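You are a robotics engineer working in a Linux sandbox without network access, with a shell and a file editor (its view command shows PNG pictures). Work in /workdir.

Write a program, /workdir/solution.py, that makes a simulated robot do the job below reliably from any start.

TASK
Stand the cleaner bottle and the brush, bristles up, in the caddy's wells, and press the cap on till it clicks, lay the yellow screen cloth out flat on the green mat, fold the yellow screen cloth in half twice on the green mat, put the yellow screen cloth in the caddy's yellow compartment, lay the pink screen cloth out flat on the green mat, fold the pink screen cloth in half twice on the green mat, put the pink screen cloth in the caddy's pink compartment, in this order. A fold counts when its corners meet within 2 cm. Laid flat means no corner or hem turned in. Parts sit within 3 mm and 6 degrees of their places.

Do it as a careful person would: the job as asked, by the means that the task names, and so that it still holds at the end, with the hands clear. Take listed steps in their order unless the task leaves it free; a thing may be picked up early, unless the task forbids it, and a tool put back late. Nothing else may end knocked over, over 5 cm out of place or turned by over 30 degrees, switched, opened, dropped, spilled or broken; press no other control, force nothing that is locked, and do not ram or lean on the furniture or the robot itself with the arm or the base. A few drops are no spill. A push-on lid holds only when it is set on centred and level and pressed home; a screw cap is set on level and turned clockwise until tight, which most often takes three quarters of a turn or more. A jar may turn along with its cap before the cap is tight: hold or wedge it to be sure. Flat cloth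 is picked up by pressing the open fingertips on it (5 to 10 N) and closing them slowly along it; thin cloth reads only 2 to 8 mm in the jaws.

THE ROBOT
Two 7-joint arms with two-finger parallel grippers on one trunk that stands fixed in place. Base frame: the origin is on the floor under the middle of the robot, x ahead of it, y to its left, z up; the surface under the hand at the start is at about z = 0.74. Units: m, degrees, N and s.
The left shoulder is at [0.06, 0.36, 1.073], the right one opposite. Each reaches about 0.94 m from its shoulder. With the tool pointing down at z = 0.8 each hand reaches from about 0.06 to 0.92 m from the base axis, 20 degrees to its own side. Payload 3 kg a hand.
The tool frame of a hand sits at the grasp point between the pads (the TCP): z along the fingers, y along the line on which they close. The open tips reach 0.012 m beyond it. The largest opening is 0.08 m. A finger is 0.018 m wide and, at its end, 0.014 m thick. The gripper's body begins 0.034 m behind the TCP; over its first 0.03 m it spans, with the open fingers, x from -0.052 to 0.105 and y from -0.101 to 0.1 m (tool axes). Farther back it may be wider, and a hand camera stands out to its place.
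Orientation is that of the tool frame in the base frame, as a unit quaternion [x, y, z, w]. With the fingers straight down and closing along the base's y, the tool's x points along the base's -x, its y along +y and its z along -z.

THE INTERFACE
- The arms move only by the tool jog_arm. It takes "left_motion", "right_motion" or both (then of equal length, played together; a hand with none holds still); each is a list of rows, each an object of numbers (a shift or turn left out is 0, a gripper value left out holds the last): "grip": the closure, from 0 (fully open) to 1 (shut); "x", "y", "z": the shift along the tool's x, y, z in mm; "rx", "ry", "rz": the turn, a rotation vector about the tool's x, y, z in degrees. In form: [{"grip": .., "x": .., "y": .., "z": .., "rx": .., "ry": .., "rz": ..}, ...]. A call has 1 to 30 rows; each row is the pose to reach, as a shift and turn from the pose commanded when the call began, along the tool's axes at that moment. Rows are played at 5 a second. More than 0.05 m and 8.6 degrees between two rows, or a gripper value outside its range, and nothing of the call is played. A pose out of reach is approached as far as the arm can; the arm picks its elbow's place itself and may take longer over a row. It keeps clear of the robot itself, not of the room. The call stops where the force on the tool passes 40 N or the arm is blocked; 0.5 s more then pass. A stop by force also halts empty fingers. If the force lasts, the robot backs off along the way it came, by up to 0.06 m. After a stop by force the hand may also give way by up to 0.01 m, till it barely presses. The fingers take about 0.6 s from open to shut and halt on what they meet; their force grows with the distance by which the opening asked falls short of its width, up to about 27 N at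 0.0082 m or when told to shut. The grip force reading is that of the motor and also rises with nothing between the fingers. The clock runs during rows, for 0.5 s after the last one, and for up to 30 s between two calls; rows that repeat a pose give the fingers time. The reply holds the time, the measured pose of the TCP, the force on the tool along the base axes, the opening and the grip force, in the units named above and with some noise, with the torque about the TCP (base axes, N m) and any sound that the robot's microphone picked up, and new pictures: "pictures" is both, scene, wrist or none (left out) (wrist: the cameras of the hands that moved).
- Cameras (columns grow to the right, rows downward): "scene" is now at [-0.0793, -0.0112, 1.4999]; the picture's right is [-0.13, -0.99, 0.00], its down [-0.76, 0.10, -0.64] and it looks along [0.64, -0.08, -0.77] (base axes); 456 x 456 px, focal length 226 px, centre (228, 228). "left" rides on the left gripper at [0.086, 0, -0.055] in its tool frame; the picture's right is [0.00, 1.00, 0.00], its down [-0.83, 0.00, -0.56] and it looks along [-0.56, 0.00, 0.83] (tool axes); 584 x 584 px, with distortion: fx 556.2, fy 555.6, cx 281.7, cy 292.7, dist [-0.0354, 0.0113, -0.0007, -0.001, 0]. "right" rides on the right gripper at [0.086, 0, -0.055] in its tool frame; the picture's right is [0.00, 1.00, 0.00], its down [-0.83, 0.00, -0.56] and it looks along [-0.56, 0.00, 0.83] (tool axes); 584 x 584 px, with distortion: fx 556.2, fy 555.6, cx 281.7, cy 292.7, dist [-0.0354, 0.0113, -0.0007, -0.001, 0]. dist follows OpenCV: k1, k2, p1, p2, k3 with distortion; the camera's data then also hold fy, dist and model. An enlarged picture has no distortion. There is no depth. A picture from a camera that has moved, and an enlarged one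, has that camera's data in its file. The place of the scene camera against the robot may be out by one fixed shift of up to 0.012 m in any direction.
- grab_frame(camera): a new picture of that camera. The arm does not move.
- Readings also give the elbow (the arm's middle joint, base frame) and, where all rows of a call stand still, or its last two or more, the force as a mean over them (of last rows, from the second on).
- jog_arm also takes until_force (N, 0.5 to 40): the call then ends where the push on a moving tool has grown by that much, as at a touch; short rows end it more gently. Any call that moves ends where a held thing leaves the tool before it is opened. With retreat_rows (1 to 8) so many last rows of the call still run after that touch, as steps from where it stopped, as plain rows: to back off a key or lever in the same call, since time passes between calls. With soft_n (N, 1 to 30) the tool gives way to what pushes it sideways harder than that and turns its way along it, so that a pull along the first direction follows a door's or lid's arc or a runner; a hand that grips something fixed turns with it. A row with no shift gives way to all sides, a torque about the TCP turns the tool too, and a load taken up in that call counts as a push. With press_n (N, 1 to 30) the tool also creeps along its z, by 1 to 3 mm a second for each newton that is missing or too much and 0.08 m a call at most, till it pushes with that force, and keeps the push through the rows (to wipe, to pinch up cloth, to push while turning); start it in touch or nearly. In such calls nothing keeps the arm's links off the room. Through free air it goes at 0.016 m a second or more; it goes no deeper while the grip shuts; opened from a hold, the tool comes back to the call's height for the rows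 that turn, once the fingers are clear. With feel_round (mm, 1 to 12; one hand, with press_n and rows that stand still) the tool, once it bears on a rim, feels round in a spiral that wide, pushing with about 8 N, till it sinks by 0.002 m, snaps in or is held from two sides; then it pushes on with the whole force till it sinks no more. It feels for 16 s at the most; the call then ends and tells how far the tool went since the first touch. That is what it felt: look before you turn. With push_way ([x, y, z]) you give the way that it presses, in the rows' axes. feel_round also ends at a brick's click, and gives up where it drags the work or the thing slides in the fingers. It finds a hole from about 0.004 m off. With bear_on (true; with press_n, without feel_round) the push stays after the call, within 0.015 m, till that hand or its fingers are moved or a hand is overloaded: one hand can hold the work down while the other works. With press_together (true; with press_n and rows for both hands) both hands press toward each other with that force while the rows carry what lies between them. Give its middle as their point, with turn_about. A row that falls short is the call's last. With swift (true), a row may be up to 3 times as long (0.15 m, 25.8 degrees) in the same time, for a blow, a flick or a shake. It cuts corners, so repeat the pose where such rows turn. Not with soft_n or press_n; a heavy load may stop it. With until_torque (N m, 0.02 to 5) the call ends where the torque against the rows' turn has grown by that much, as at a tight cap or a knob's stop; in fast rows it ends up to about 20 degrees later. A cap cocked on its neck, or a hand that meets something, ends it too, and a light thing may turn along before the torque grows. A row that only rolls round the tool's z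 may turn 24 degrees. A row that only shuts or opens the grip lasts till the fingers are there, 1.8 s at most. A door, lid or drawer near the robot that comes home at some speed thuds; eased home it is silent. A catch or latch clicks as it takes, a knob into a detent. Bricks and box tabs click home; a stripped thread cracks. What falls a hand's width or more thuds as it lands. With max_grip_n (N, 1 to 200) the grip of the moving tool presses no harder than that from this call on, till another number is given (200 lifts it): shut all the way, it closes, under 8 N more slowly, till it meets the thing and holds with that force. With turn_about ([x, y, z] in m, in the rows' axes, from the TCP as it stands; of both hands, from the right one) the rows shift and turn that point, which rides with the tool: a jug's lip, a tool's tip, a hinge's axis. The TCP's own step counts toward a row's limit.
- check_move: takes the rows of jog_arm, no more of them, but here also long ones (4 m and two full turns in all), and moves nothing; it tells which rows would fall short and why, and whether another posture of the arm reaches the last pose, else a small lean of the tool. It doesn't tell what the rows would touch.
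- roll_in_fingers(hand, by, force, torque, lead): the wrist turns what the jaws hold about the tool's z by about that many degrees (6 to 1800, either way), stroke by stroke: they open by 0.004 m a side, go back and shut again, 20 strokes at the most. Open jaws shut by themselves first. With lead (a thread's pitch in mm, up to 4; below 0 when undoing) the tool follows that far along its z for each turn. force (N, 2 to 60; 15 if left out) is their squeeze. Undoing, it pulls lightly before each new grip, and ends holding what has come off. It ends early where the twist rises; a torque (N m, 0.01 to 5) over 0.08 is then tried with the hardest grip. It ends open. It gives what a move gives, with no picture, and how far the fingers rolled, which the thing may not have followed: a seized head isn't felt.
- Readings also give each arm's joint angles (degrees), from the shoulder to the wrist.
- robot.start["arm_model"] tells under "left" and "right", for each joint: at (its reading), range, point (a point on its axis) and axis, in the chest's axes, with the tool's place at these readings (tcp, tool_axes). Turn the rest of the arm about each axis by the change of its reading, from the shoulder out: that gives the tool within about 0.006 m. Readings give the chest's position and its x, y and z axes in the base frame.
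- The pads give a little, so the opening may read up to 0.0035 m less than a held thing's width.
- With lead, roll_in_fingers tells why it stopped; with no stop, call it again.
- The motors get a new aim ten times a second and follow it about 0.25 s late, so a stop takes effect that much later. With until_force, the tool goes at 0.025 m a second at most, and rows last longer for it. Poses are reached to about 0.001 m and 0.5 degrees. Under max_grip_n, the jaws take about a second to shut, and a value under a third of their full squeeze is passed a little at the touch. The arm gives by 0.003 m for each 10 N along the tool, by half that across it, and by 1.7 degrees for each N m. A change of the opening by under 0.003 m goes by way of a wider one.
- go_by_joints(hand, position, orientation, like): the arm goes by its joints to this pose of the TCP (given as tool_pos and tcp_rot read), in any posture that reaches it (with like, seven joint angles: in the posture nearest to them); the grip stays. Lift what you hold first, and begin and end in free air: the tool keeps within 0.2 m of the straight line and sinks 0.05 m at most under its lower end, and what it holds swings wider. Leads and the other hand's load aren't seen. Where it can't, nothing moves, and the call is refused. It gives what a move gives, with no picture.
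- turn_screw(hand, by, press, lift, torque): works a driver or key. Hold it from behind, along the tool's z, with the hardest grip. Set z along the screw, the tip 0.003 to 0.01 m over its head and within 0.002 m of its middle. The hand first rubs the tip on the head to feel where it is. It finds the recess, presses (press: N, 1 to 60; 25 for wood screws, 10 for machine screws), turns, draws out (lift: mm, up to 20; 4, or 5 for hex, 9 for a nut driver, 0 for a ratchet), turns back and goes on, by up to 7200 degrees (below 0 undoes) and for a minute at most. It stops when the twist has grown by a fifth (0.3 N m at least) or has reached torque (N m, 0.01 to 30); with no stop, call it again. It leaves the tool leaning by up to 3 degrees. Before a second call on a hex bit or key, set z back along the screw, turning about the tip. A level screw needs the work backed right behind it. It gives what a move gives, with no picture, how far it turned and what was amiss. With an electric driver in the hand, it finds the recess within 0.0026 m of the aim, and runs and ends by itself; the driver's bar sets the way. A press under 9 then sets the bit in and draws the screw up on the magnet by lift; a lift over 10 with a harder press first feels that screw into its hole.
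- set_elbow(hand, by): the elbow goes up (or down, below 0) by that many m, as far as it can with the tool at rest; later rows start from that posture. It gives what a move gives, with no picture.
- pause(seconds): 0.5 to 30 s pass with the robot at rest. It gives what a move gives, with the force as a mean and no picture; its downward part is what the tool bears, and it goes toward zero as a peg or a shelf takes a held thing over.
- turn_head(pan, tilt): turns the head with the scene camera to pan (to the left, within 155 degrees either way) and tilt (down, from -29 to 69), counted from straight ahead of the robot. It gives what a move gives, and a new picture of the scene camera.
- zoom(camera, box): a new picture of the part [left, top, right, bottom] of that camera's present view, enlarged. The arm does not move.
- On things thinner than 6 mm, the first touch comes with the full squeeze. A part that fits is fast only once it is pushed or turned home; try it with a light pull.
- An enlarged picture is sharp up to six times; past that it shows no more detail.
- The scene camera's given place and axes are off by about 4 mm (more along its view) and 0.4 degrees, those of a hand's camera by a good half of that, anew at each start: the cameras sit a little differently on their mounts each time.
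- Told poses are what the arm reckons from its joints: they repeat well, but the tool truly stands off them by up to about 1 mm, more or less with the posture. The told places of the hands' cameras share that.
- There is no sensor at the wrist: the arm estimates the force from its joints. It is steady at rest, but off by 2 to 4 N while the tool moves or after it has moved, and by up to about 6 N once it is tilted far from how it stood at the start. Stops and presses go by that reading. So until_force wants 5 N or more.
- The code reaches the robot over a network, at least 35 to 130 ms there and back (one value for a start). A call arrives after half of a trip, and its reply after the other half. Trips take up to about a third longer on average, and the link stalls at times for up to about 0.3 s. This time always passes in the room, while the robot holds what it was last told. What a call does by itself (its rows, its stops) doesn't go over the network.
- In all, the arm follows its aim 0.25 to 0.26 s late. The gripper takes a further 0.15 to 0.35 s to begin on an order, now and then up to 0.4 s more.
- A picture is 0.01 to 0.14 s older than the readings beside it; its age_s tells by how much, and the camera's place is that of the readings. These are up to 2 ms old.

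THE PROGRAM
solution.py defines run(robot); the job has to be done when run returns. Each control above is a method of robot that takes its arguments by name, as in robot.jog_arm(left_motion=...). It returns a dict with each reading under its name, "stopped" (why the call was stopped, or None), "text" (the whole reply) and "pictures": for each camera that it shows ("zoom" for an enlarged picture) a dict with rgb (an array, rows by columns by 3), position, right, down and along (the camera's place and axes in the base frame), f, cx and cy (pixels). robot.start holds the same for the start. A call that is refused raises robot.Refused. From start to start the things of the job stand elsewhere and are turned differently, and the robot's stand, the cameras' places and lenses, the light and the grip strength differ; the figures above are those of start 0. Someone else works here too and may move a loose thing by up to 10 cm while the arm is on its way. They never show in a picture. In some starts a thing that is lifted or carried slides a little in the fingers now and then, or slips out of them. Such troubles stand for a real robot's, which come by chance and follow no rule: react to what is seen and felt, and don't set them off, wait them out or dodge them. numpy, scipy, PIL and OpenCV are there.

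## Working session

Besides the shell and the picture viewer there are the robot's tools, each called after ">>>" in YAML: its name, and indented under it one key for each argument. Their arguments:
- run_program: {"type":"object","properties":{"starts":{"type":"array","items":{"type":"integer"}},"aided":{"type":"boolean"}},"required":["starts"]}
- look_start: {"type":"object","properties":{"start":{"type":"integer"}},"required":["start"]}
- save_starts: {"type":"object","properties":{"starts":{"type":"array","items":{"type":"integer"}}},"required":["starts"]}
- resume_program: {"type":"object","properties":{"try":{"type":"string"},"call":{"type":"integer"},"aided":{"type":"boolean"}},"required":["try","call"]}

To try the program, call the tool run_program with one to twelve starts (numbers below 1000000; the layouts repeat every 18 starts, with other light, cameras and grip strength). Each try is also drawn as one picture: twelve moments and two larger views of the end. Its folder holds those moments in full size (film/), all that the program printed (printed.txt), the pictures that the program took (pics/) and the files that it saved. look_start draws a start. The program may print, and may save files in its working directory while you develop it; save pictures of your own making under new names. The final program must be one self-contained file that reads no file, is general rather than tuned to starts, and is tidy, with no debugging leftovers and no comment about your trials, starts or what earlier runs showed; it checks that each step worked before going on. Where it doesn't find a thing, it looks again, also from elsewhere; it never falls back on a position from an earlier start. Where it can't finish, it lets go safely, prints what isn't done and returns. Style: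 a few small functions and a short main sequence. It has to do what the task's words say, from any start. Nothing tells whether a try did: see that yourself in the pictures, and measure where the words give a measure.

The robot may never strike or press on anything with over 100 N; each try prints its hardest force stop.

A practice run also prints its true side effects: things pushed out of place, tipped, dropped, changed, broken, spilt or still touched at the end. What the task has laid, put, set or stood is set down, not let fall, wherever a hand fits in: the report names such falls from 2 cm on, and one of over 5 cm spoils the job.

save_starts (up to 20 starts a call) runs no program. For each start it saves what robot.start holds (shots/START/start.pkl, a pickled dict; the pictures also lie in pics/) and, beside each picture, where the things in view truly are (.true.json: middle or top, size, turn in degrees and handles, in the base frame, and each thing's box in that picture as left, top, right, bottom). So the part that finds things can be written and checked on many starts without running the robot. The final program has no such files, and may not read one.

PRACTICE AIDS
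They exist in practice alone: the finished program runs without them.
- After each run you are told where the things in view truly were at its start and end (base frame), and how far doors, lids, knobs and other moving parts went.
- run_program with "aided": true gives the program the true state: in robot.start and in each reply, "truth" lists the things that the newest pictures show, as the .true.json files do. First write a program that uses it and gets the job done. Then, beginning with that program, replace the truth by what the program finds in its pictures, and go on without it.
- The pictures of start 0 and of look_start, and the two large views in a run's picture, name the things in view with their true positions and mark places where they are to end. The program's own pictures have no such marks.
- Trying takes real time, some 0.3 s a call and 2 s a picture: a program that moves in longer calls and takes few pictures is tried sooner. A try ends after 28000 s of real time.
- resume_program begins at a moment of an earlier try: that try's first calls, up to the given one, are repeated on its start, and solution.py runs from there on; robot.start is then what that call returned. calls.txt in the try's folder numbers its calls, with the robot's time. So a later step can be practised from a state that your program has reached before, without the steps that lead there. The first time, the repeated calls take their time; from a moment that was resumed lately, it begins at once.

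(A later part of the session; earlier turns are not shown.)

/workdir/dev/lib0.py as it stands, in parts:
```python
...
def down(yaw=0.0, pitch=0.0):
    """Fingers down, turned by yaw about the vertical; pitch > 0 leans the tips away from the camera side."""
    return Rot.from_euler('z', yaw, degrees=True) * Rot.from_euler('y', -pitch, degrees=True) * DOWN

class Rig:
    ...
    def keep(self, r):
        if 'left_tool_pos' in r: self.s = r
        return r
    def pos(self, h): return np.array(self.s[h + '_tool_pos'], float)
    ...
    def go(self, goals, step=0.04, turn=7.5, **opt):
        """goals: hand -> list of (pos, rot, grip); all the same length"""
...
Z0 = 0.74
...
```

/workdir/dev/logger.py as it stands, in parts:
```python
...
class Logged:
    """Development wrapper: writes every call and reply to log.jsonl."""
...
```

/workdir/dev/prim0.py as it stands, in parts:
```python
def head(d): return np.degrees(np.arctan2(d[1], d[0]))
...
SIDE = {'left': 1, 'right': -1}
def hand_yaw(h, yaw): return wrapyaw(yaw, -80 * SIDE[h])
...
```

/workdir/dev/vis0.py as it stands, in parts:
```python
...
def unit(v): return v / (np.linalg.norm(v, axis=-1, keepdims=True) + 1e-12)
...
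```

```bash
cd /workdir; ls; ls dev runs; cat dev/lib0.py dev/logger.py dev/vis0.py dev/prim0.py dev/e6.py
```

```text
dev
pics
runs
shots
solution.py
start0
view
dev:
blank.png
e1.py
e2.py
e3.py
e4.py
e5.py
e6.py
grid.sh
lib0.py
logger.py
prim0.py
sheet.py
showlog.py
vis0.py

runs:
002_start4
003_start1
003_start13
003_start4
003_start6
004_start4
005_start1
005_start2
005_start3
005_start4
006_start1
006_start11
006_start12
006_start2
006_start3
006_start4
006_start6
006_start9
007_start1
007_start10
007_start11
007_start2
007_start3
007_start6
import numpy as np
import cv2
from scipy.spatial.transform import Rotation as Rot

DOWN = Rot.from_quat([0, 1, 0, 0])

def down(yaw=0.0, pitch=0.0):
    """Fingers down, turned by yaw about the vertical; pitch > 0 leans the tips away from the camera side."""
    return Rot.from_euler('z', yaw, degrees=True) * Rot.from_euler('y', -pitch, degrees=True) * DOWN

class Rig:
    def __init__(self, robot):
        self.robot = robot
        self.s = robot.start
    def keep(self, r):
        if 'left_tool_pos' in r: self.s = r
        return r
    def pos(self, h): return np.array(self.s[h + '_tool_pos'], float)
    def rot(self, h): return Rot.from_quat(self.s[h + '_tcp_rot'])
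    def width(self, h): return self.s[h + '_width']
    def force(self, h): return np.array(self.s[h + '_ft_force'], float)
    def rows(self, h, poses):
        p0, inv = self.pos(h), self.rot(h).inv()
        out = []
        for p, r, g in poses:
            d = inv.apply(p - p0) * 1000
            w = (inv * r).as_rotvec(degrees=True)
            row = dict(zip(('x', 'y', 'z', 'rx', 'ry', 'rz'), map(float, (*d, *w))))
            if g is not None: row['grip'] = float(g)
            out.append(row)
        return out
    def play(self, paths, **opt):
        n = len(next(iter(paths.values())))
        for i in range(0, n, 30):
            kw = {h + '_motion': self.rows(h, p[i:i + 30]) for h, p in paths.items()}
            o = dict(opt)
            if i + 30 < n: o.pop('pictures', None)
            r = self.keep(self.robot.jog_arm(**kw, **o))
            if r['stopped']:
                print("stopped:", r["stopped"][:90]) if "as was asked" not in r["stopped"] else None
                break
        return r
    def go(self, goals, step=0.04, turn=7.5, **opt):
        """goals: hand -> list of (pos, rot, grip); all the same length"""
        cur = {h: (self.pos(h), self.rot(h)) for h in goals}
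        paths = {h: [] for h in goals}
        for k in range(len(next(iter(goals.values())))):
            seg = {}
            n = 1
            for h, g in goals.items():
                p, r, grip = g[k]
                p = cur[h][0] if p is None else np.array(p, float)
                r = cur[h][1] if r is None else r
                w = (cur[h][1].inv() * r).as_rotvec()
                seg[h] = (p, r, grip, w)
                n = max(n, int(np.ceil(np.linalg.norm(p - cur[h][0]) / step)), int(np.ceil(np.degrees(np.linalg.norm(w)) / turn)))
            for h, (p, r, grip, w) in seg.items():
                for i in range(1, n + 1):
                    t = i / n
                    paths[h].append((cur[h][0] + t * (p - cur[h][0]), cur[h][1] * Rot.from_rotvec(t * w), grip))
                cur[h] = (p, r)
        return self.play(paths, **opt)
    def to(self, h, p=None, r=None, grip=None, **opt):
        return self.go({h: [(p, r, grip)]}, **opt)
    def jog(self, h, rows, **opt):
        return self.keep(self.robot.jog_arm(**{h + '_motion': rows}, **opt))

def cam_pose(cam_pos, rot):
    return np.array(cam_pos) - rot.apply([0.086, 0, -0.055])

def project(pic, pts):
    pts = np.atleast_2d(pts) - pic['position']
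    c = pts @ np.array([pic['right'], pic['down'], pic['along']]).T
    x, y = c[:, 0] / c[:, 2], c[:, 1] / c[:, 2]
    if pic.get('dist') is not None:
        k1, k2, p1, p2, k3 = pic['dist']
        r2 = x * x + y * y
        k = 1 + r2 * (k1 + r2 * (k2 + r2 * k3))
        x, y = x * k + 2 * p1 * x * y + p2 * (r2 + 2 * x * x), y * k + p1 * (r2 + 2 * y * y) + 2 * p2 * x * y
    return np.c_[pic['f'] * x + pic['cx'], pic.get('fy', pic['f']) * y + pic['cy']]

def zoom_at(rig, p, half):
    sc = rig.robot.start['pictures'].get('scene') if not hasattr(rig, 'scene') else rig.scene
    if sc is None:
        sc = rig.scene = rig.robot.grab_frame(camera='scene')['pictures']['scene']
    u = project(sc, p)[0]
    h = half * sc['f'] / np.linalg.norm(np.array(p) - sc['position'])
    return rig.robot.zoom(camera='scene', box=[int(max(0,u[0] - h)), int(max(0,u[1] - h)), int(min(456,u[0] + h)), int(min(456,u[1] + h))])

def truth(r, name):
    t = r.get('truth')
    if isinstance(t, dict):
        t = t.get('things', t)
    for a in t or []:
        if a['name'] == name: return a

Z0 = 0.74
def brief(r, h):
    return f"t={r['time']} {h} pos={r[h+'_tool_pos']} F={r[h+'_ft_force']} w={r[h+'_width']} ff={r[h+'_finger_force']}"

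def own(r, name):
    a = truth(r, name)
    if a is None: return None
    print('   truth', name[:4], a['own_corners'], 'open', a['lies_open'], 'top', a['top_z'], {k:v for k,v in a.items() if k not in ('name','centre','corners','own_corners','lies_open','top_z','box')})
    return np.array(a['own_corners'])

def wrapyaw(y, mid=0, per=180): return (y - mid + per / 2) % per - per / 2 + mid

def pinch(rig, spots, opening=0.04, press=7, hover=0.06, pictures=None):
    g0 = 1 - opening / 0.08
    rig.go({h: [([*p[:2], Z0 + hover + 0.012], down(yaw), g0), ([*p[:2], Z0 + 0.020], down(yaw), g0)] for h, (p, yaw) in spots.items()})
    rows = [{'grip': g0}] * 5 + [{'grip': g} for g in np.linspace(g0, 1, 7)[1:]] + [{'grip': 1}]
    kw = {'pictures': pictures} if pictures else {}
    r = rig.keep(rig.robot.jog_arm(**{h + '_motion': rows for h in spots}, press_n=press, **kw))
    rig.robot.note("pinch", [brief(r, h) for h in spots])
    return r

def top_view(c, height=0.46, pitch=-20, yaw=0):
    R = down(yaw, pitch)
    along = R.apply([-0.56, 0, 0.83])
    cam = np.array([c[0], c[1], Z0]) - along * height / -along[2]
    return cam_pose(cam, R), R

import json as _json, time as _time
class Logged:
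    """Development wrapper: writes every call and reply to log.jsonl."""
    def __init__(self, robot):
        self._r = robot; self.start = robot.start; self.Refused = robot.Refused
        self._f = open('log.jsonl', 'w'); self._n = 0; self.last_truth = robot.start.get('truth')
    def note(self, *a):
        self._f.write(_json.dumps({'note': ' '.join(str(x) for x in a), 'n': self._n}) + '\n'); self._f.flush()
    def __getattr__(self, name):
        fn = getattr(self._r, name)
        def call(**kw):
            r = fn(**kw)
            self._n += 1
            if r.get('truth'): self.last_truth = r['truth']
            d = {k: v for k, v in r.items() if k not in ('pictures', 'truth', 'arm_model')}
            if r.get('truth'): d['truth'] = [t for t in r['truth'] if 'shirt' not in t['name']]
            a = {k: (v if not k.endswith('_motion') else [len(v), v[-1]]) for k, v in kw.items()}
            self._f.write(_json.dumps({'n': self._n, 'call': name, 'args': a, 'reply': d, 'pics': list(r.get('pictures') or {})}, default=lambda o: np.asarray(o).tolist()) + '\n'); self._f.flush()
            return r
        return call

def layout(robot):
    L = {0: [0.689, -0.432], 1: [0.597, -0.235], 2: [0.675, -0.334], 3: [0.591, -0.241], 4: [0.638, -0.298], 5: [0.726, -0.244], 6: [0.636, -0.284], 7: [0.521, -0.233], 8: [0.7, -0.334], 9: [0.605, -0.295], 10: [0.677, -0.184], 11: [0.591, -0.297], 12: [0.635, -0.235], 13: [0.727, -0.235], 14: [0.576, -0.256], 15: [0.693, -0.237], 16: [0.58, -0.187], 17: [0.58, -0.352]}
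    c = [a for a in robot.start['truth'] if a['name'] == 'cleaning caddy'][0]['centre'][:2]
    return min(L, key=lambda i: abs(L[i][0] - c[0]) + abs(L[i][1] - c[1]))

RES = 0.001
def ortho(pic, box, z=Z0, res=RES):
    """Top view of box (x0, x1, y0, y1) at height z; rows run along x, columns along y."""
    xs, ys = np.arange(box[0], box[1], res), np.arange(box[2], box[3], res)
    X, Y = np.meshgrid(xs[::8].tolist() + [xs[::8][-1] + 8 * res], ys[::8].tolist() + [ys[::8][-1] + 8 * res], indexing='ij')
    uv = project(pic, np.c_[X.ravel(), Y.ravel(), np.full(X.size, z)]).reshape(*X.shape, 2).astype(np.float32) - 0.5
    uv = cv2.warpAffine(uv, np.array([[1 / 8, 0, 0], [0, 1 / 8, 0]]), (len(ys), len(xs)), flags=cv2.INTER_LINEAR | cv2.WARP_INVERSE_MAP, borderMode=cv2.BORDER_REPLICATE)
    return cv2.remap(pic['rgb'], uv, None, cv2.INTER_LINEAR)

def colour_mask(rgb, name):
    f = cv2.GaussianBlur(rgb.astype(np.float32), (0, 0), 1.0) + 1
    r, g, b = f[..., 0], f[..., 1], f[..., 2]
    rg, rb, bg = (r - g) / (r + g), (r - b) / (r + b), (b - g) / (b + g)
    if name == 'yellow':
        m = (rg > -0.06) & (rb > 0.16) & (bg < -0.11) & (r > 25)
    else:
        m = (rg > 0.09) & (bg > -0.04) & (r > 25)
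    return m.astype(np.uint8)

def outline(mask, box, res=RES):
    mask = cv2.morphologyEx(mask, cv2.MORPH_CLOSE, np.ones((3, 3), np.uint8))
    cs, _ = cv2.findContours(mask, cv2.RETR_EXTERNAL, cv2.CHAIN_APPROX_NONE)
    if not cs: return None
    c = max(cs, key=cv2.contourArea)[:, 0, ::-1] * res + [box[0], box[2]]
    if cv2.contourArea(c.astype(np.float32), True) < 0: c = c[::-1]
    from scipy.ndimage import gaussian_filter1d
    c = gaussian_filter1d(c, 1.5, axis=0, mode='wrap')
    s = np.r_[0, np.cumsum(np.linalg.norm(np.diff(np.r_[c, c[:1]], axis=0), axis=1))]
    t = np.arange(0, s[-1], 0.002)
    return np.c_[np.interp(t, s, np.r_[c[:, 0], c[0, 0]]), np.interp(t, s, np.r_[c[:, 1], c[0, 1]])]

def unit(v): return v / (np.linalg.norm(v, axis=-1, keepdims=True) + 1e-12)
def cross(a, b): return a[..., 0] * b[..., 1] - a[..., 1] * b[..., 0]

def tips(c):
    n = len(c)
    def turn(k):
        a, b = c - np.roll(c, k, 0), np.roll(c, -k, 0) - c
        return np.degrees(np.arctan2(cross(a, b), (a * b).sum(1)))
    t = (turn(4) + turn(8) + turn(12)) / 3
    out = []
    for i in range(n):
        if t[i] > 28 and t[i] >= t[np.arange(i - 7, i + 8) % n].max():
            runs, dirs = [], []
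            for s in (-1, 1):
                k = 8
                while k < 160:
                    seg = c[(i + s * np.arange(3, k + 5)) % n]
                    if np.abs(cross(unit(seg[-1] - seg[0]), seg - seg[0])).max() > 0.0025 + 0.00004 * k: break
                    k += 4
                runs.append(k * 0.002)
                dirs.append(unit(c[(i + s * min(k, 25)) % n] - c[(i + s * 2) % n]))
            ang = np.degrees(np.arccos(np.clip(dirs[0] @ dirs[1], -1, 1)))
            score = np.exp(-((ang - 90) / 20) ** 2) * min(1, min(runs) / 0.08) ** 0.7 * min(1, turn(3)[i] / 60)
            out.append(dict(p=c[i], d=unit(dirs[0] + dirs[1]), ang=ang, runs=runs, score=score, i=i))
    return out

def head(d): return np.degrees(np.arctan2(d[1], d[0]))
def dirv(a): return np.array([np.cos(np.radians(a)), np.sin(np.radians(a))])
SIDE = {'left': 1, 'right': -1}
def hand_yaw(h, yaw): return wrapyaw(yaw, -80 * SIDE[h])
def reach(h, p): return np.hypot(p[0] - 0.06, p[1] - 0.36 * SIDE[h])
def yaw_of(r): return head(-r.apply([1, 0, 0]))

def discs(p, yaw):
    x, y = -dirv(yaw), dirv(yaw + 90)
    c = [np.array(p[:2]) + t * y for t in np.linspace(-0.072, 0.072, 7)] + [np.array(p[:2]) + t * x for t in (0, 0.06, 0.09)]
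    return np.array(c), np.array([0.034] * 7 + [0.06, 0.02, 0.022])
def clearance(pl, yl, pr, yr):
    (a, ra), (b, rb) = discs(pl, yl), discs(pr, yr)
    return (np.linalg.norm(a[:, None] - b[None], axis=2) - ra[:, None] - rb[None]).min()

def glide(rig, goals, speed=0.2, smooth=5, turn=38, **opt):
    """goals: hand -> [(x, y, z, yaw)], constant speed, boxcar-smoothed so a hanging cloth does not swing."""
    W = {}
    for h, g in goals.items():
        y0 = wrapyaw(yaw_of(rig.rot(h)), -80 * SIDE[h], 360)
        W[h] = np.array([[*rig.pos(h), y0]] + [list(q) for q in g], float)
        for i in range(1, len(W[h])):
            if np.isnan(W[h][i, 3]): W[h][i, 3] = W[h][i - 1, 3]
    sp = np.broadcast_to(speed, (len(next(iter(goals.values()))),))
    dt = np.max([np.maximum(np.linalg.norm(np.diff(w[:, :3], axis=0), axis=1) / sp, np.abs(np.diff(w[:, 3])) / turn) for w in W.values()], 0) + 1e-6
    T = np.r_[0, np.cumsum(dt)]
    t = np.linspace(0, T[-1], int(np.ceil(T[-1] / 0.2)) + 1)[1:]
    paths = {}
    for h, w in W.items():
        s = np.array([np.interp(t, T, w[:, k]) for k in range(4)]).T
        s = np.r_[[w[0]] * (smooth - 1), s, [w[-1]] * (smooth - 1)] if smooth > 1 else s
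        s = np.array([s[i:i + smooth].mean(0) for i in range(len(s) - smooth + 1)])
        paths[h] = [(q[:3], down(q[3]), None) for q in s]
    return rig.play(paths, **opt)

def pinch2(rig, spots, opening=0.036, press=7, close=6, grip_n=None, pictures=None):
    g0 = 1 - opening / 0.08
    rig.go({h: [([*p[:2], Z0 + 0.08], down(yaw), g0), ([*p[:2], Z0 + 0.017], down(yaw), g0)] for h, (p, yaw) in spots.items()}, step=0.048, turn=8.4)
    rows = [{'grip': g0}] * 3 + [{'grip': g} for g in np.linspace(g0, 1, close + 1)[1:]]
    kw = {'pictures': pictures} if pictures else {}
    if grip_n: kw['max_grip_n'] = grip_n
    r = rig.keep(rig.robot.jog_arm(**{h + '_motion': rows for h in spots}, press_n=press, **kw))
    return r

def look(rig, c, name, box, tag, hands=('left', 'right')):
    g = {}
    for h in hands:
        p, R = top_view([c[0], c[1] + 0.0 * SIDE[h]], 0.47, -8, -90 * SIDE[h])
        g[h] = [(p, R, 0)]
    r = rig.go(g, step=0.048, turn=8.4, pictures='wrist')
    ims = [ortho(r['pictures'][h], box) for h in hands]
    ms = [colour_mask(im, name) for im in ims]
    seen = [cv2.erode(((im.max(2) > 0) & ~((im.astype(int).max(2) - im.min(2) < 14) & (im.max(2) < 75) & (im[..., 1] < 1.15 * im[..., 0]))).astype(np.uint8), np.ones((7, 7))) > 0 for im in ims]
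    m = (np.any(ms, 0) & np.all([m | ~s for m, s in zip(ms, seen)], 0)).astype(np.uint8)
    o = outline(m, box)
    T = tips(o)
    K = truth(r, name + ' screen cloth')
    rig.robot.note(tag, K['own_corners'], K['lies_open'])
    px = lambda p: (int((p[1] - box[2]) / RES), int((p[0] - box[0]) / RES))
    im = np.ascontiguousarray(np.where(seen[0][..., None], ims[0], ims[-1])[..., ::-1])
    for q in o[::2]: cv2.circle(im, px(q), 0, (255, 255, 255), -1)
    for k in K['own_corners']: cv2.circle(im, px(k), 6, (0, 0, 255), 2)
    cv2.putText(im, f"open {K['lies_open']} area {cv2.contourArea(o.astype(np.float32)):.4f}", (5, 40), 0, 0.6, (255, 255, 255), 1)
    return o, T, im, np.array(K['own_corners']), px

def release(rig, out, grip=0.6):
    rig.go({h: [(None, None, grip)] + [(rig.pos(h) + [*d, 0.03], None, grip), (rig.pos(h) + [*d, 0.09], None, grip)] for h, d in out.items()}, step=0.03)
NAN = float('nan')
def run(robot):
    robot = Logged(robot)
    rig = Rig(robot)
    lay = layout(robot)
    name = 'yellow'
    N = name + ' screen cloth'
    y = truth(robot.start, N); mx, my = truth(robot.start, 'green mat')['top'][:2]
    c = np.array(y['centre'])
    k = np.array(y['own_corners'][2]); d = unit((c - k)[:2])
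    p = k[:2] + 0.03 * d
    yaw = hand_yaw('left', head(d))
    rig.go({'left': [([*p, 0.9], down(yaw), 0.5)], 'right': [([0.45, -0.3, 1.1], down(60), 0.5)]}, step=0.048, turn=8.4)
    r = pinch2(rig, {'left': (p, yaw)})
    print('w', r['left_width'], end=' ')
    X = mx - 0.11
    yw = [-90, -20, -160][lay % 3]
    r = glide(rig, {'left': [(*p, 0.82, NAN), (c[0], c[1], 1.0, NAN), (c[0], c[1] - 0.02, 1.15, NAN), (X, my + 0.07, 1.16, yw)]}, speed=0.22)
    print(r['left_width'])
    glide(rig, {'left': [(X, my + 0.23, 1.04, NAN), (X, my + 0.46, 0.81, NAN), (X, my + 0.52, 0.757, NAN)]}, speed=0.18)
    release(rig, {'left': (0, 0.005)})
    box = (mx - 0.3, mx + 0.3, my - 0.03, my + 0.57)
    cen = [X, my + 0.33]
    for it in range(4):
        o, T, im, K, px = look(rig, cen, name, box, f'look{it}')
        near = lambda q: min(T, key=lambda t: np.linalg.norm(t['p'] - q[:2]))
        spots = None
        if it == 0:
            A = max(T, key=lambda t: t['p'][1]); C = max(T, key=lambda t: np.linalg.norm(t['p'] - A['p']))
            s = 1 if C['runs'][1] > C['runs'][0] else -1
            n = int(min(max(C['runs']) - 0.02, 0.11) / 0.002)
            i = C['i'] + s * n
            tan = unit(o[(i + 6) % len(o)] - o[(i - 6) % len(o)]); nrm = np.array([-tan[1], tan[0]])
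            spots = {'left': (A['p'] + 0.028 * A['d'], hand_yaw('left', head(A['d']))), 'right': (o[i % len(o)] + 0.014 * nrm, hand_yaw('right', head(nrm)))}
        else:
            best = None
            TT = [t for t in T if np.linalg.norm(K[:, :2] - t['p'], axis=1).min() < 0.02]
            for a in TT:
                for b in TT:
                    D = a['p'] - b['p']; L = np.linalg.norm(D)
                    sp = {h: (t['p'] + 0.03 * t['d'], hand_yaw(h, head(t['d']))) for h, t in (('left', a), ('right', b))}
                    if D[1] < 0.1 or not 0.22 < L < 0.33 or reach('left', a['p']) > 0.81 or reach('right', b['p']) > 0.81: continue
                    if clearance(*sp['left'], *sp['right']) < 0.015: continue
                    s = (a['score'] + 0.15) * (b['score'] + 0.15) * (0.15 + np.exp(-((L - 0.28) / 0.03) ** 2))
                    if best is None or s > best: best, spots = s, sp
        if spots:
            for q, yw in spots.values():
                cv2.line(im, px(q - 0.018 * dirv(yw + 90)), px(q + 0.018 * dirv(yw + 90)), (255, 0, 0), 2)
        cv2.imwrite(f'o{it}.png', im)
        if spots is None or it == 3: break
        r = pinch2(rig, spots)
        w0 = r['left_width'], r['right_width']
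        sep = np.linalg.norm(spots['left'][0] - spots['right'][0])
        mid = (spots['left'][0] + spots['right'][0]) / 2
        x0 = max(0.33, mx - 0.33); Y = my + 0.19
        half = sep / 2 - 0.015
        r = glide(rig, {h: [(*rig.pos(h)[:2], 0.80, NAN), (mid[0], mid[1] + SIDE[h] * half, 1.05, -90 * SIDE[h]), (x0, Y + SIDE[h] * half, 1.08, NAN)] for h in SIDE}, speed=0.2)
        if min(r['left_width'], r['right_width']) < 0.001: 
            print('lost', w0, r['left_width'], r['right_width']); break
        r = rig.go({h: [([x0, Y + SIDE[h] * 0.2, 1.08], None, None)] for h in SIDE}, step=0.005, until_force=5)
        half = (rig.pos('left') - rig.pos('right'))[1] / 2
        print('sep', round(sep, 3), '->', round(2 * half, 3), w0, r['left_width'], r['right_width'])
        half -= 0.009
        Y = my + 0.04 + half
        x1 = max(0.70, mx + 0.05)
        glide(rig, {h: [(x0 + 0.01, Y + SIDE[h] * half, 1.06, NAN), (x0 + 0.16, Y + SIDE[h] * half, 0.95, NAN), (x1 - 0.05, Y + SIDE[h] * half, 0.79, -110 * SIDE[h]), (x1, Y + SIDE[h] * half, 0.757, -125 * SIDE[h])] for h in SIDE}, speed=0.16)
        release(rig, {h: (0.004, 0.004 * SIDE[h]) for h in SIDE})
        cen = [x1 - 0.13, Y]
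```

View /workdir/start0/pics/000_scene.png

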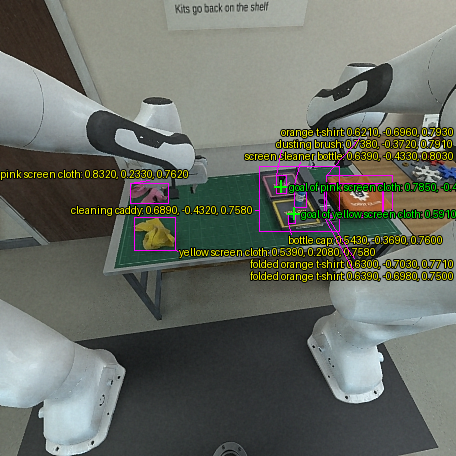

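```bash
cd /workdir; cat dev/showlog.py; cat dev/grid.sh; cat dev/sheet.py; python3 dev/showlog.py runs/007_start6 1 18
```

```text
import sys, json
f = sys.argv[1]; a = int(sys.argv[2]) if len(sys.argv) > 2 else 0; b = int(sys.argv[3]) if len(sys.argv) > 3 else 99999
J = len(sys.argv) > 4
for l in open(f + '/log.jsonl'):
    d = json.loads(l)
    if not a <= d['n'] <= b: continue
    if 'note' in d: print('   #', d['note'][:230]); continue
    r = d['reply']; s = f"{d['n']} {d['call'][:5]} t={r.get('time','')}"
    for h in ('left', 'right'):
        if h + '_motion' in d['args'] or d['args'].get('hand') == h:
            if h + '_tool_pos' in r: s += f" {h[0].upper()}{r[h+'_tool_pos']} w={r[h+'_width']*1000:.1f} g={r[h+'_finger_force']} F={r[h+'_ft_force']}".replace(', ', ',') + (str([round(x) for x in r[h+'_joint angles']]) if J else '')
    if r.get('stopped'): s += ' STOP ' + r['stopped'][11:110]
    for k in r:
        if 'sound' in k or 'hear' in k: s += f' {k}={r[k]}'
    print(s)
#!/bin/bash
# grid.sh run size out "starts" "names"
cd /workdir; F=""; n=0
for s in $4; do n=0; for k in $5; do n=$((n+1)); f=runs/$1_start$s/$k.png; if [ -f $f ]; then cp $f /tmp/s${s}_$(basename $k).png; F="$F /tmp/s${s}_$(basename $k).png"; else F="$F dev/blank.png"; fi; done; done
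python3 dev/sheet.py view/$3.png $2 $((n*${6:-1})) $F
import sys, cv2, numpy as np, glob, os
# usage: sheet.py out size cols files...
out, size, cols = sys.argv[1], int(sys.argv[2]), int(sys.argv[3])
ims = []
for f in sys.argv[4:]:
    im = cv2.imread(f)
    if im is None: continue
    s = size / max(im.shape[:2])
    im = cv2.resize(im, None, fx=s, fy=s, interpolation=cv2.INTER_AREA if s < 1 else cv2.INTER_CUBIC)
    t = np.zeros((size, size, 3), np.uint8); t[:im.shape[0], :im.shape[1]] = im[:size, :size]
    cv2.putText(t, os.path.basename(f)[:-4], (3, 14), 0, 0.5, (255, 255, 0), 1)
    ims.append(t)
while len(ims) % cols: ims.append(np.zeros_like(ims[0]))
cv2.imwrite(out, np.vstack([np.hstack(ims[k:k + cols]) for k in range(0, len(ims), cols)]))
1 jog_a t=3.4 L[0.5722,0.3804,0.9001] w=40.0 g=0.0 F=[0.3,-0.6,0.4] R[0.4496,-0.3011,1.0994] w=40.0 g=0.1 F=[1.6,0.1,-1.8]
2 jog_a t=4.8 L[0.5712,0.3812,0.7576] w=36.0 g=0.0 F=[-0.2,0.1,1.8]
3 jog_a t=9.5 L[0.5717,0.3814,0.7556] w=0.0 g=14.5 F=[1.3,0.6,7.2]
4 jog_a t=10.7 L[0.5704,0.3796,0.7754] w=0.0 g=14.4 F=[-0.3,-0.3,0.7] STOP row 4 (left hand): the held thing left the tool; the commanded pose is now the measured one
5 jog_a t=16.5 L[0.5471,0.3957,0.7558] w=0.0 g=14.4 F=[-0.6,1.5,0.8]
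6 jog_a t=18.6 L[0.5466,0.4012,0.8454] w=32.0 g=0.1 F=[0.1,0.4,-0.1]
7 jog_a t=21.6 L[0.5484,0.3552,1.145] w=79.8 g=0.0 F=[0.4,0.2,0.9] R[0.5469,0.0522,1.1439] w=80.0 g=0.1 F=[0.4,1.3,-1.2]
   # look0 [[0.478, 0.241, 0.741], [0.527, 0.314, 0.741], [0.58, 0.414, 0.741], [0.621, 0.338, 0.752]] 0.22
8 jog_a t=27.3 L[0.5972,0.3918,0.7568] w=35.8 g=0.1 F=[13.3,10.3,7.0] R[0.4843,0.2669,0.7569] w=36.1 g=0.0 F=[-13.5,-8.7,8.2]
9 jog_a t=30.7 L[0.5968,0.3916,0.7548] w=2.3 g=24.9 F=[11.8,11.0,6.7] R[0.4843,0.2668,0.7566] w=1.7 g=25.0 F=[-11.7,-10.7,7.6]
10 jog_a t=37.2 L[0.323,0.1199,1.0668] w=2.3 g=24.8 F=[0.4,1.2,1.8] R[0.3328,0.0057,1.0824] w=1.4 g=24.8 F=[0.4,0.4,0.0]
11 jog_a t=42.8 L[0.3288,0.2313,1.0765] w=2.3 g=24.7 F=[0.8,-1.3,0.9] R[0.3306,-0.1024,1.08] w=1.4 g=25.1 F=[1.1,3.0,-2.1] STOP row 25 (right hand): the force on the tool changed by as much as was asked; the commanded pose now 
12 jog_a t=47.4 L[0.7052,0.2305,0.7559] w=2.2 g=25.0 F=[-0.9,1.1,2.0] R[0.7085,-0.0852,0.7597] w=1.4 g=24.6 F=[-0.3,2.4,-0.4]
13 jog_a t=49.7 L[0.7094,0.2346,0.8459] w=32.2 g=0.0 F=[0.9,0.7,1.6] R[0.7135,-0.09,0.8491] w=31.4 g=0.0 F=[0.7,0.9,-1.7]
14 jog_a t=51.6 L[0.5769,0.2257,1.1429] w=80.0 g=0.1 F=[1.6,0.9,1.2] R[0.5776,-0.08,1.1437] w=79.8 g=0.1 F=[2.0,0.8,-0.5]
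   # look1 [[0.622, -0.124, 0.741], [0.47, 0.117, 0.741], [0.704, 0.276, 0.751], [0.614, 0.041, 0.741]] 0.7
15 jog_a t=55.5 L[0.4982,0.1112,0.7573] w=35.9 g=0.0 F=[-0.4,1.8,0.3] R[0.6251,-0.0947,0.7577] w=36.4 g=0.1 F=[0.5,0.7,-2.4]
16 jog_a t=64.5 L[0.4979,0.1102,0.7539] w=0.0 g=13.2 F=[1.5,0.1,5.2] R[0.6254,-0.0932,0.7538] w=2.4 g=25.3 F=[0.3,1.3,7.1]
17 jog_a t=69.5 L[0.3309,0.1687,1.0782] w=0.0 g=13.2 F=[0.1,1.2,-0.1] R[0.3299,-0.0427,1.0773] w=2.4 g=24.6 F=[1.3,0.0,-1.5]
```

View /workdir/runs/007_start6/o1.png

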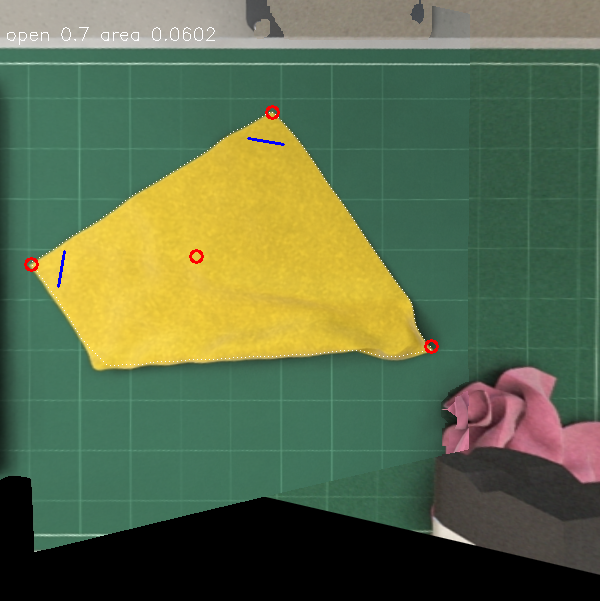

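```bash
cd /workdir; cat > dev/e7.py <<'EOF'
def run(robot):
    robot = Logged(robot)
    rig = Rig(robot)
    N = 'yellow screen cloth'
    K0 = {'left': np.array([0.47, 0.117]), 'right': np.array([0.622, -0.124])}
    D = {'left': unit(np.array([0.028, -0.006])), 'right': unit(np.array([0.003, 0.029]))}
    tests = [(0.036, 0.03, 7, 6), (0.05, 0.035, 8, 10)]
    for n, (op, dep, pr, cl) in enumerate(tests):
        g0 = 1 - op / 0.08
        sp = {h: (K0[h] + dep * D[h], hand_yaw(h, head(D[h]))) for h in SIDE}
        rig.go({h: [([*p, Z0 + 0.08], down(yaw), g0), ([*p, Z0 + 0.017], down(yaw), g0)] for h, (p, yaw) in sp.items()}, step=0.048, turn=8.4, pictures='wrist')
        gs = np.linspace(g0, 1, cl + 1)
        parts = [[g0] * 3 + list(gs[1:cl // 3 + 1]), list(gs[cl // 3 + 1:2 * cl // 3 + 1]), list(gs[2 * cl // 3 + 1:])]
        for part in parts:
            rows = [{'grip': float(g)} for g in part]
            r = rig.keep(robot.jog_arm(left_motion=rows, right_motion=rows, press_n=pr, pictures='wrist'))
        r = rig.go({h: [(rig.pos(h) + [0, 0, 0.03], None, None)] for h in SIDE}, step=0.01, pictures='wrist')
        print(op, dep, pr, cl, r['left_width'], r['right_width'])
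        rig.go({h: [([*sp[h][0], Z0 + 0.016], None, None)] for h in SIDE}, step=0.01)
        rig.go({h: [(None, None, g0), (rig.pos(h) + [0, 0, 0.03], None, g0)] for h in SIDE}, step=0.01, pictures='wrist')
EOF
cd dev; cat lib0.py logger.py vis0.py prim0.py e7.py > ../solution.py
```

```text
(no output)
```

>>> resume_program:
  try: "runs/007_start6"
  call: 14
  aided: true

```text
start 6: the program ran to its end; ended at 87 s after 14 calls; force stops 0; side effects: none; picture: runs/008_start6/film.png
truly, at the start (base frame, m): cleaning caddy middle [0.636, -0.284, 0.758], turned -89.0 degrees; screen cleaner bottle middle [0.586, -0.285, 0.803], turned -89.0 degrees; dusting brush middle [0.685, -0.223, 0.791], turned -89.0 degrees; bottle cap middle [0.49, -0.222, 0.76], turned 91.0 degrees; yellow screen cloth middle [0.538, 0.308, 0.758], its own corners [[0.478, 0.239, 0.741], [0.527, 0.314, 0.741], [0.584, 0.408, 0.741], [0.621, 0.335, 0.753]], 21% lying open; green mat top [0.657, -0.125, 0.74], turned -90.0 degrees; caddy's yellow compartment top [0.538, -0.259, 0.744], turned -89.0 degrees; pink screen cloth middle [0.819, 0.345, 0.759], its own corners [[0.737, 0.296, 0.775], [0.736, 0.402, 0.741], [0.779, 0.456, 0.768], [0.885, 0.268, 0.752]], 30% lying open; caddy's pink compartment top [0.732, -0.255, 0.744], turned -89.0 degrees; orange t-shirt middle [0.621, -0.596, 0.793], its own corners (two of the hem, then the upper outer ends) [[0.741, -0.576, 0.795], [0.737, -0.641, 0.79], [0.65, -0.667, 0.791], [0.655, -0.525, 0.793]], the middle of its top edge [0.746, -0.597, 0.789], 28% lying open; folded orange t-shirt middle [0.63, -0.603, 0.771], turned -89.0 degrees; folded orange t-shirt middle [0.639, -0.598, 0.75], turned -91.0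 degrees
truly, at the end (base frame, m): cleaning caddy middle [0.636, -0.284, 0.758], turned -89.0 degrees; screen cleaner bottle middle [0.586, -0.285, 0.803], turned -89.0 degrees; dusting brush middle [0.685, -0.223, 0.791], turned -89.0 degrees; bottle cap middle [0.49, -0.222, 0.76], turned 91.0 degrees; yellow screen cloth middle [0.628, 0.074, 0.745], its own corners [[0.623, -0.127, 0.762], [0.454, 0.082, 0.741], [0.668, 0.277, 0.747], [0.614, 0.042, 0.741]], 67% lying open; green mat top [0.657, -0.125, 0.74], turned -90.0 degrees; caddy's yellow compartment top [0.538, -0.259, 0.744], turned -89.0 degrees; pink screen cloth middle [0.819, 0.345, 0.759], its own corners [[0.737, 0.296, 0.775], [0.736, 0.402, 0.741], [0.779, 0.456, 0.768], [0.885, 0.268, 0.752]], 30% lying open; caddy's pink compartment top [0.732, -0.255, 0.744], turned -89.0 degrees
0.036 0.03 7 6 0.0 0.0023
0.05 0.035 8 10 0.0 0.0028
```

```bash
cd /workdir; python3 dev/showlog.py runs/008_start6; ls runs/008_start6/pics | grep png | tr '\n' ' '; python3 dev/sheet.py view/a.png 300 6 $(ls runs/008_start6/pics/*left.png | tail -12) $(ls runs/008_start6/pics/*right.png | tail -12)
```

```text
1 jog_a t=54.6 L[0.4988,0.1113,0.7575] w=35.9 g=0.0 F=[1.0,1.3,0.6] R[0.6244,-0.0944,0.758] w=36.4 g=0.0 F=[1.0,-0.4,-1.9]
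2 jog_a t=57.5 L[0.4992,0.1112,0.7536] w=23.6 g=0.1 F=[1.9,0.0,7.9] R[0.6247,-0.094,0.7537] w=23.9 g=0.6 F=[0.4,0.2,6.5]
3 jog_a t=59.9 L[0.4993,0.1108,0.7536] w=14.8 g=0.1 F=[1.4,0.8,8.7] R[0.6247,-0.0936,0.7537] w=11.8 g=0.0 F=[-0.6,-0.1,6.8]
4 jog_a t=61.7 L[0.4992,0.1109,0.7537] w=0.0 g=17.6 F=[2.2,0.1,5.4] R[0.6247,-0.0933,0.7536] w=2.4 g=25.2 F=[-1.8,0.2,8.6]
5 jog_a t=63.1 L[0.4985,0.1111,0.7814] w=0.0 g=17.5 F=[0.9,0.5,0.3] R[0.6235,-0.0952,0.7788] w=2.3 g=25.4 F=[1.1,-0.3,0.1]
6 jog_a t=64.3 L[0.4993,0.1104,0.7558] w=0.0 g=17.4 F=[0.0,0.7,1.1] R[0.6255,-0.0938,0.757] w=2.3 g=24.9 F=[1.0,0.2,-0.8]
7 jog_a t=66.4 L[0.4996,0.1112,0.7857] w=36.0 g=0.1 F=[-1.1,0.5,1.5] R[0.6255,-0.094,0.7856] w=36.2 g=0.0 F=[1.1,0.1,-1.8]
8 jog_a t=68.1 L[0.5047,0.1092,0.7568] w=50.0 g=0.0 F=[0.9,0.6,1.8] R[0.6254,-0.0888,0.7572] w=50.3 g=0.1 F=[-0.4,0.2,-1.3]
9 jog_a t=76.2 L[0.5045,0.1087,0.7538] w=34.6 g=1.1 F=[1.4,0.1,7.7] R[0.6265,-0.0875,0.7536] w=34.7 g=1.9 F=[-0.4,0.8,9.0]
10 jog_a t=79.4 L[0.5045,0.1088,0.7539] w=20.2 g=1.3 F=[1.1,-1.9,6.6] R[0.6263,-0.0872,0.7536] w=19.8 g=0.0 F=[-1.7,2.4,8.8]
11 jog_a t=82.0 L[0.5045,0.1092,0.7539] w=0.0 g=17.9 F=[1.1,0.1,7.3] R[0.6264,-0.0876,0.7536] w=2.8 g=25.2 F=[-1.2,2.0,7.9]
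12 jog_a t=83.3 L[0.5042,0.1099,0.7804] w=0.0 g=18.1 F=[0.0,-0.5,2.1] R[0.6253,-0.0887,0.7781] w=2.8 g=24.9 F=[0.9,-1.0,-2.1]
13 jog_a t=84.5 L[0.504,0.1096,0.7562] w=0.0 g=17.7 F=[0.4,-0.2,1.8] R[0.6263,-0.0896,0.7569] w=2.8 g=25.0 F=[0.9,0.1,-1.0]
14 jog_a t=86.7 L[0.5043,0.1095,0.7857] w=50.3 g=0.0 F=[-0.8,0.8,2.0] R[0.6257,-0.0896,0.7866] w=50.0 g=0.0 F=[0.8,0.1,-1.5]
022_left.png 022_right.png 023_left.png 023_right.png 024_left.png 024_right.png 026_left.png 026_right.png 027_left.png 027_right.png 028_left.png 028_right.png 031_left.png 031_right.png 032_left.png 032_right.png 034_left.png 034_right.png 036_left.png 036_right.png 037_left.png 037_right.png 039_left.png 039_right.png 041_left.png 041_right.png 
```

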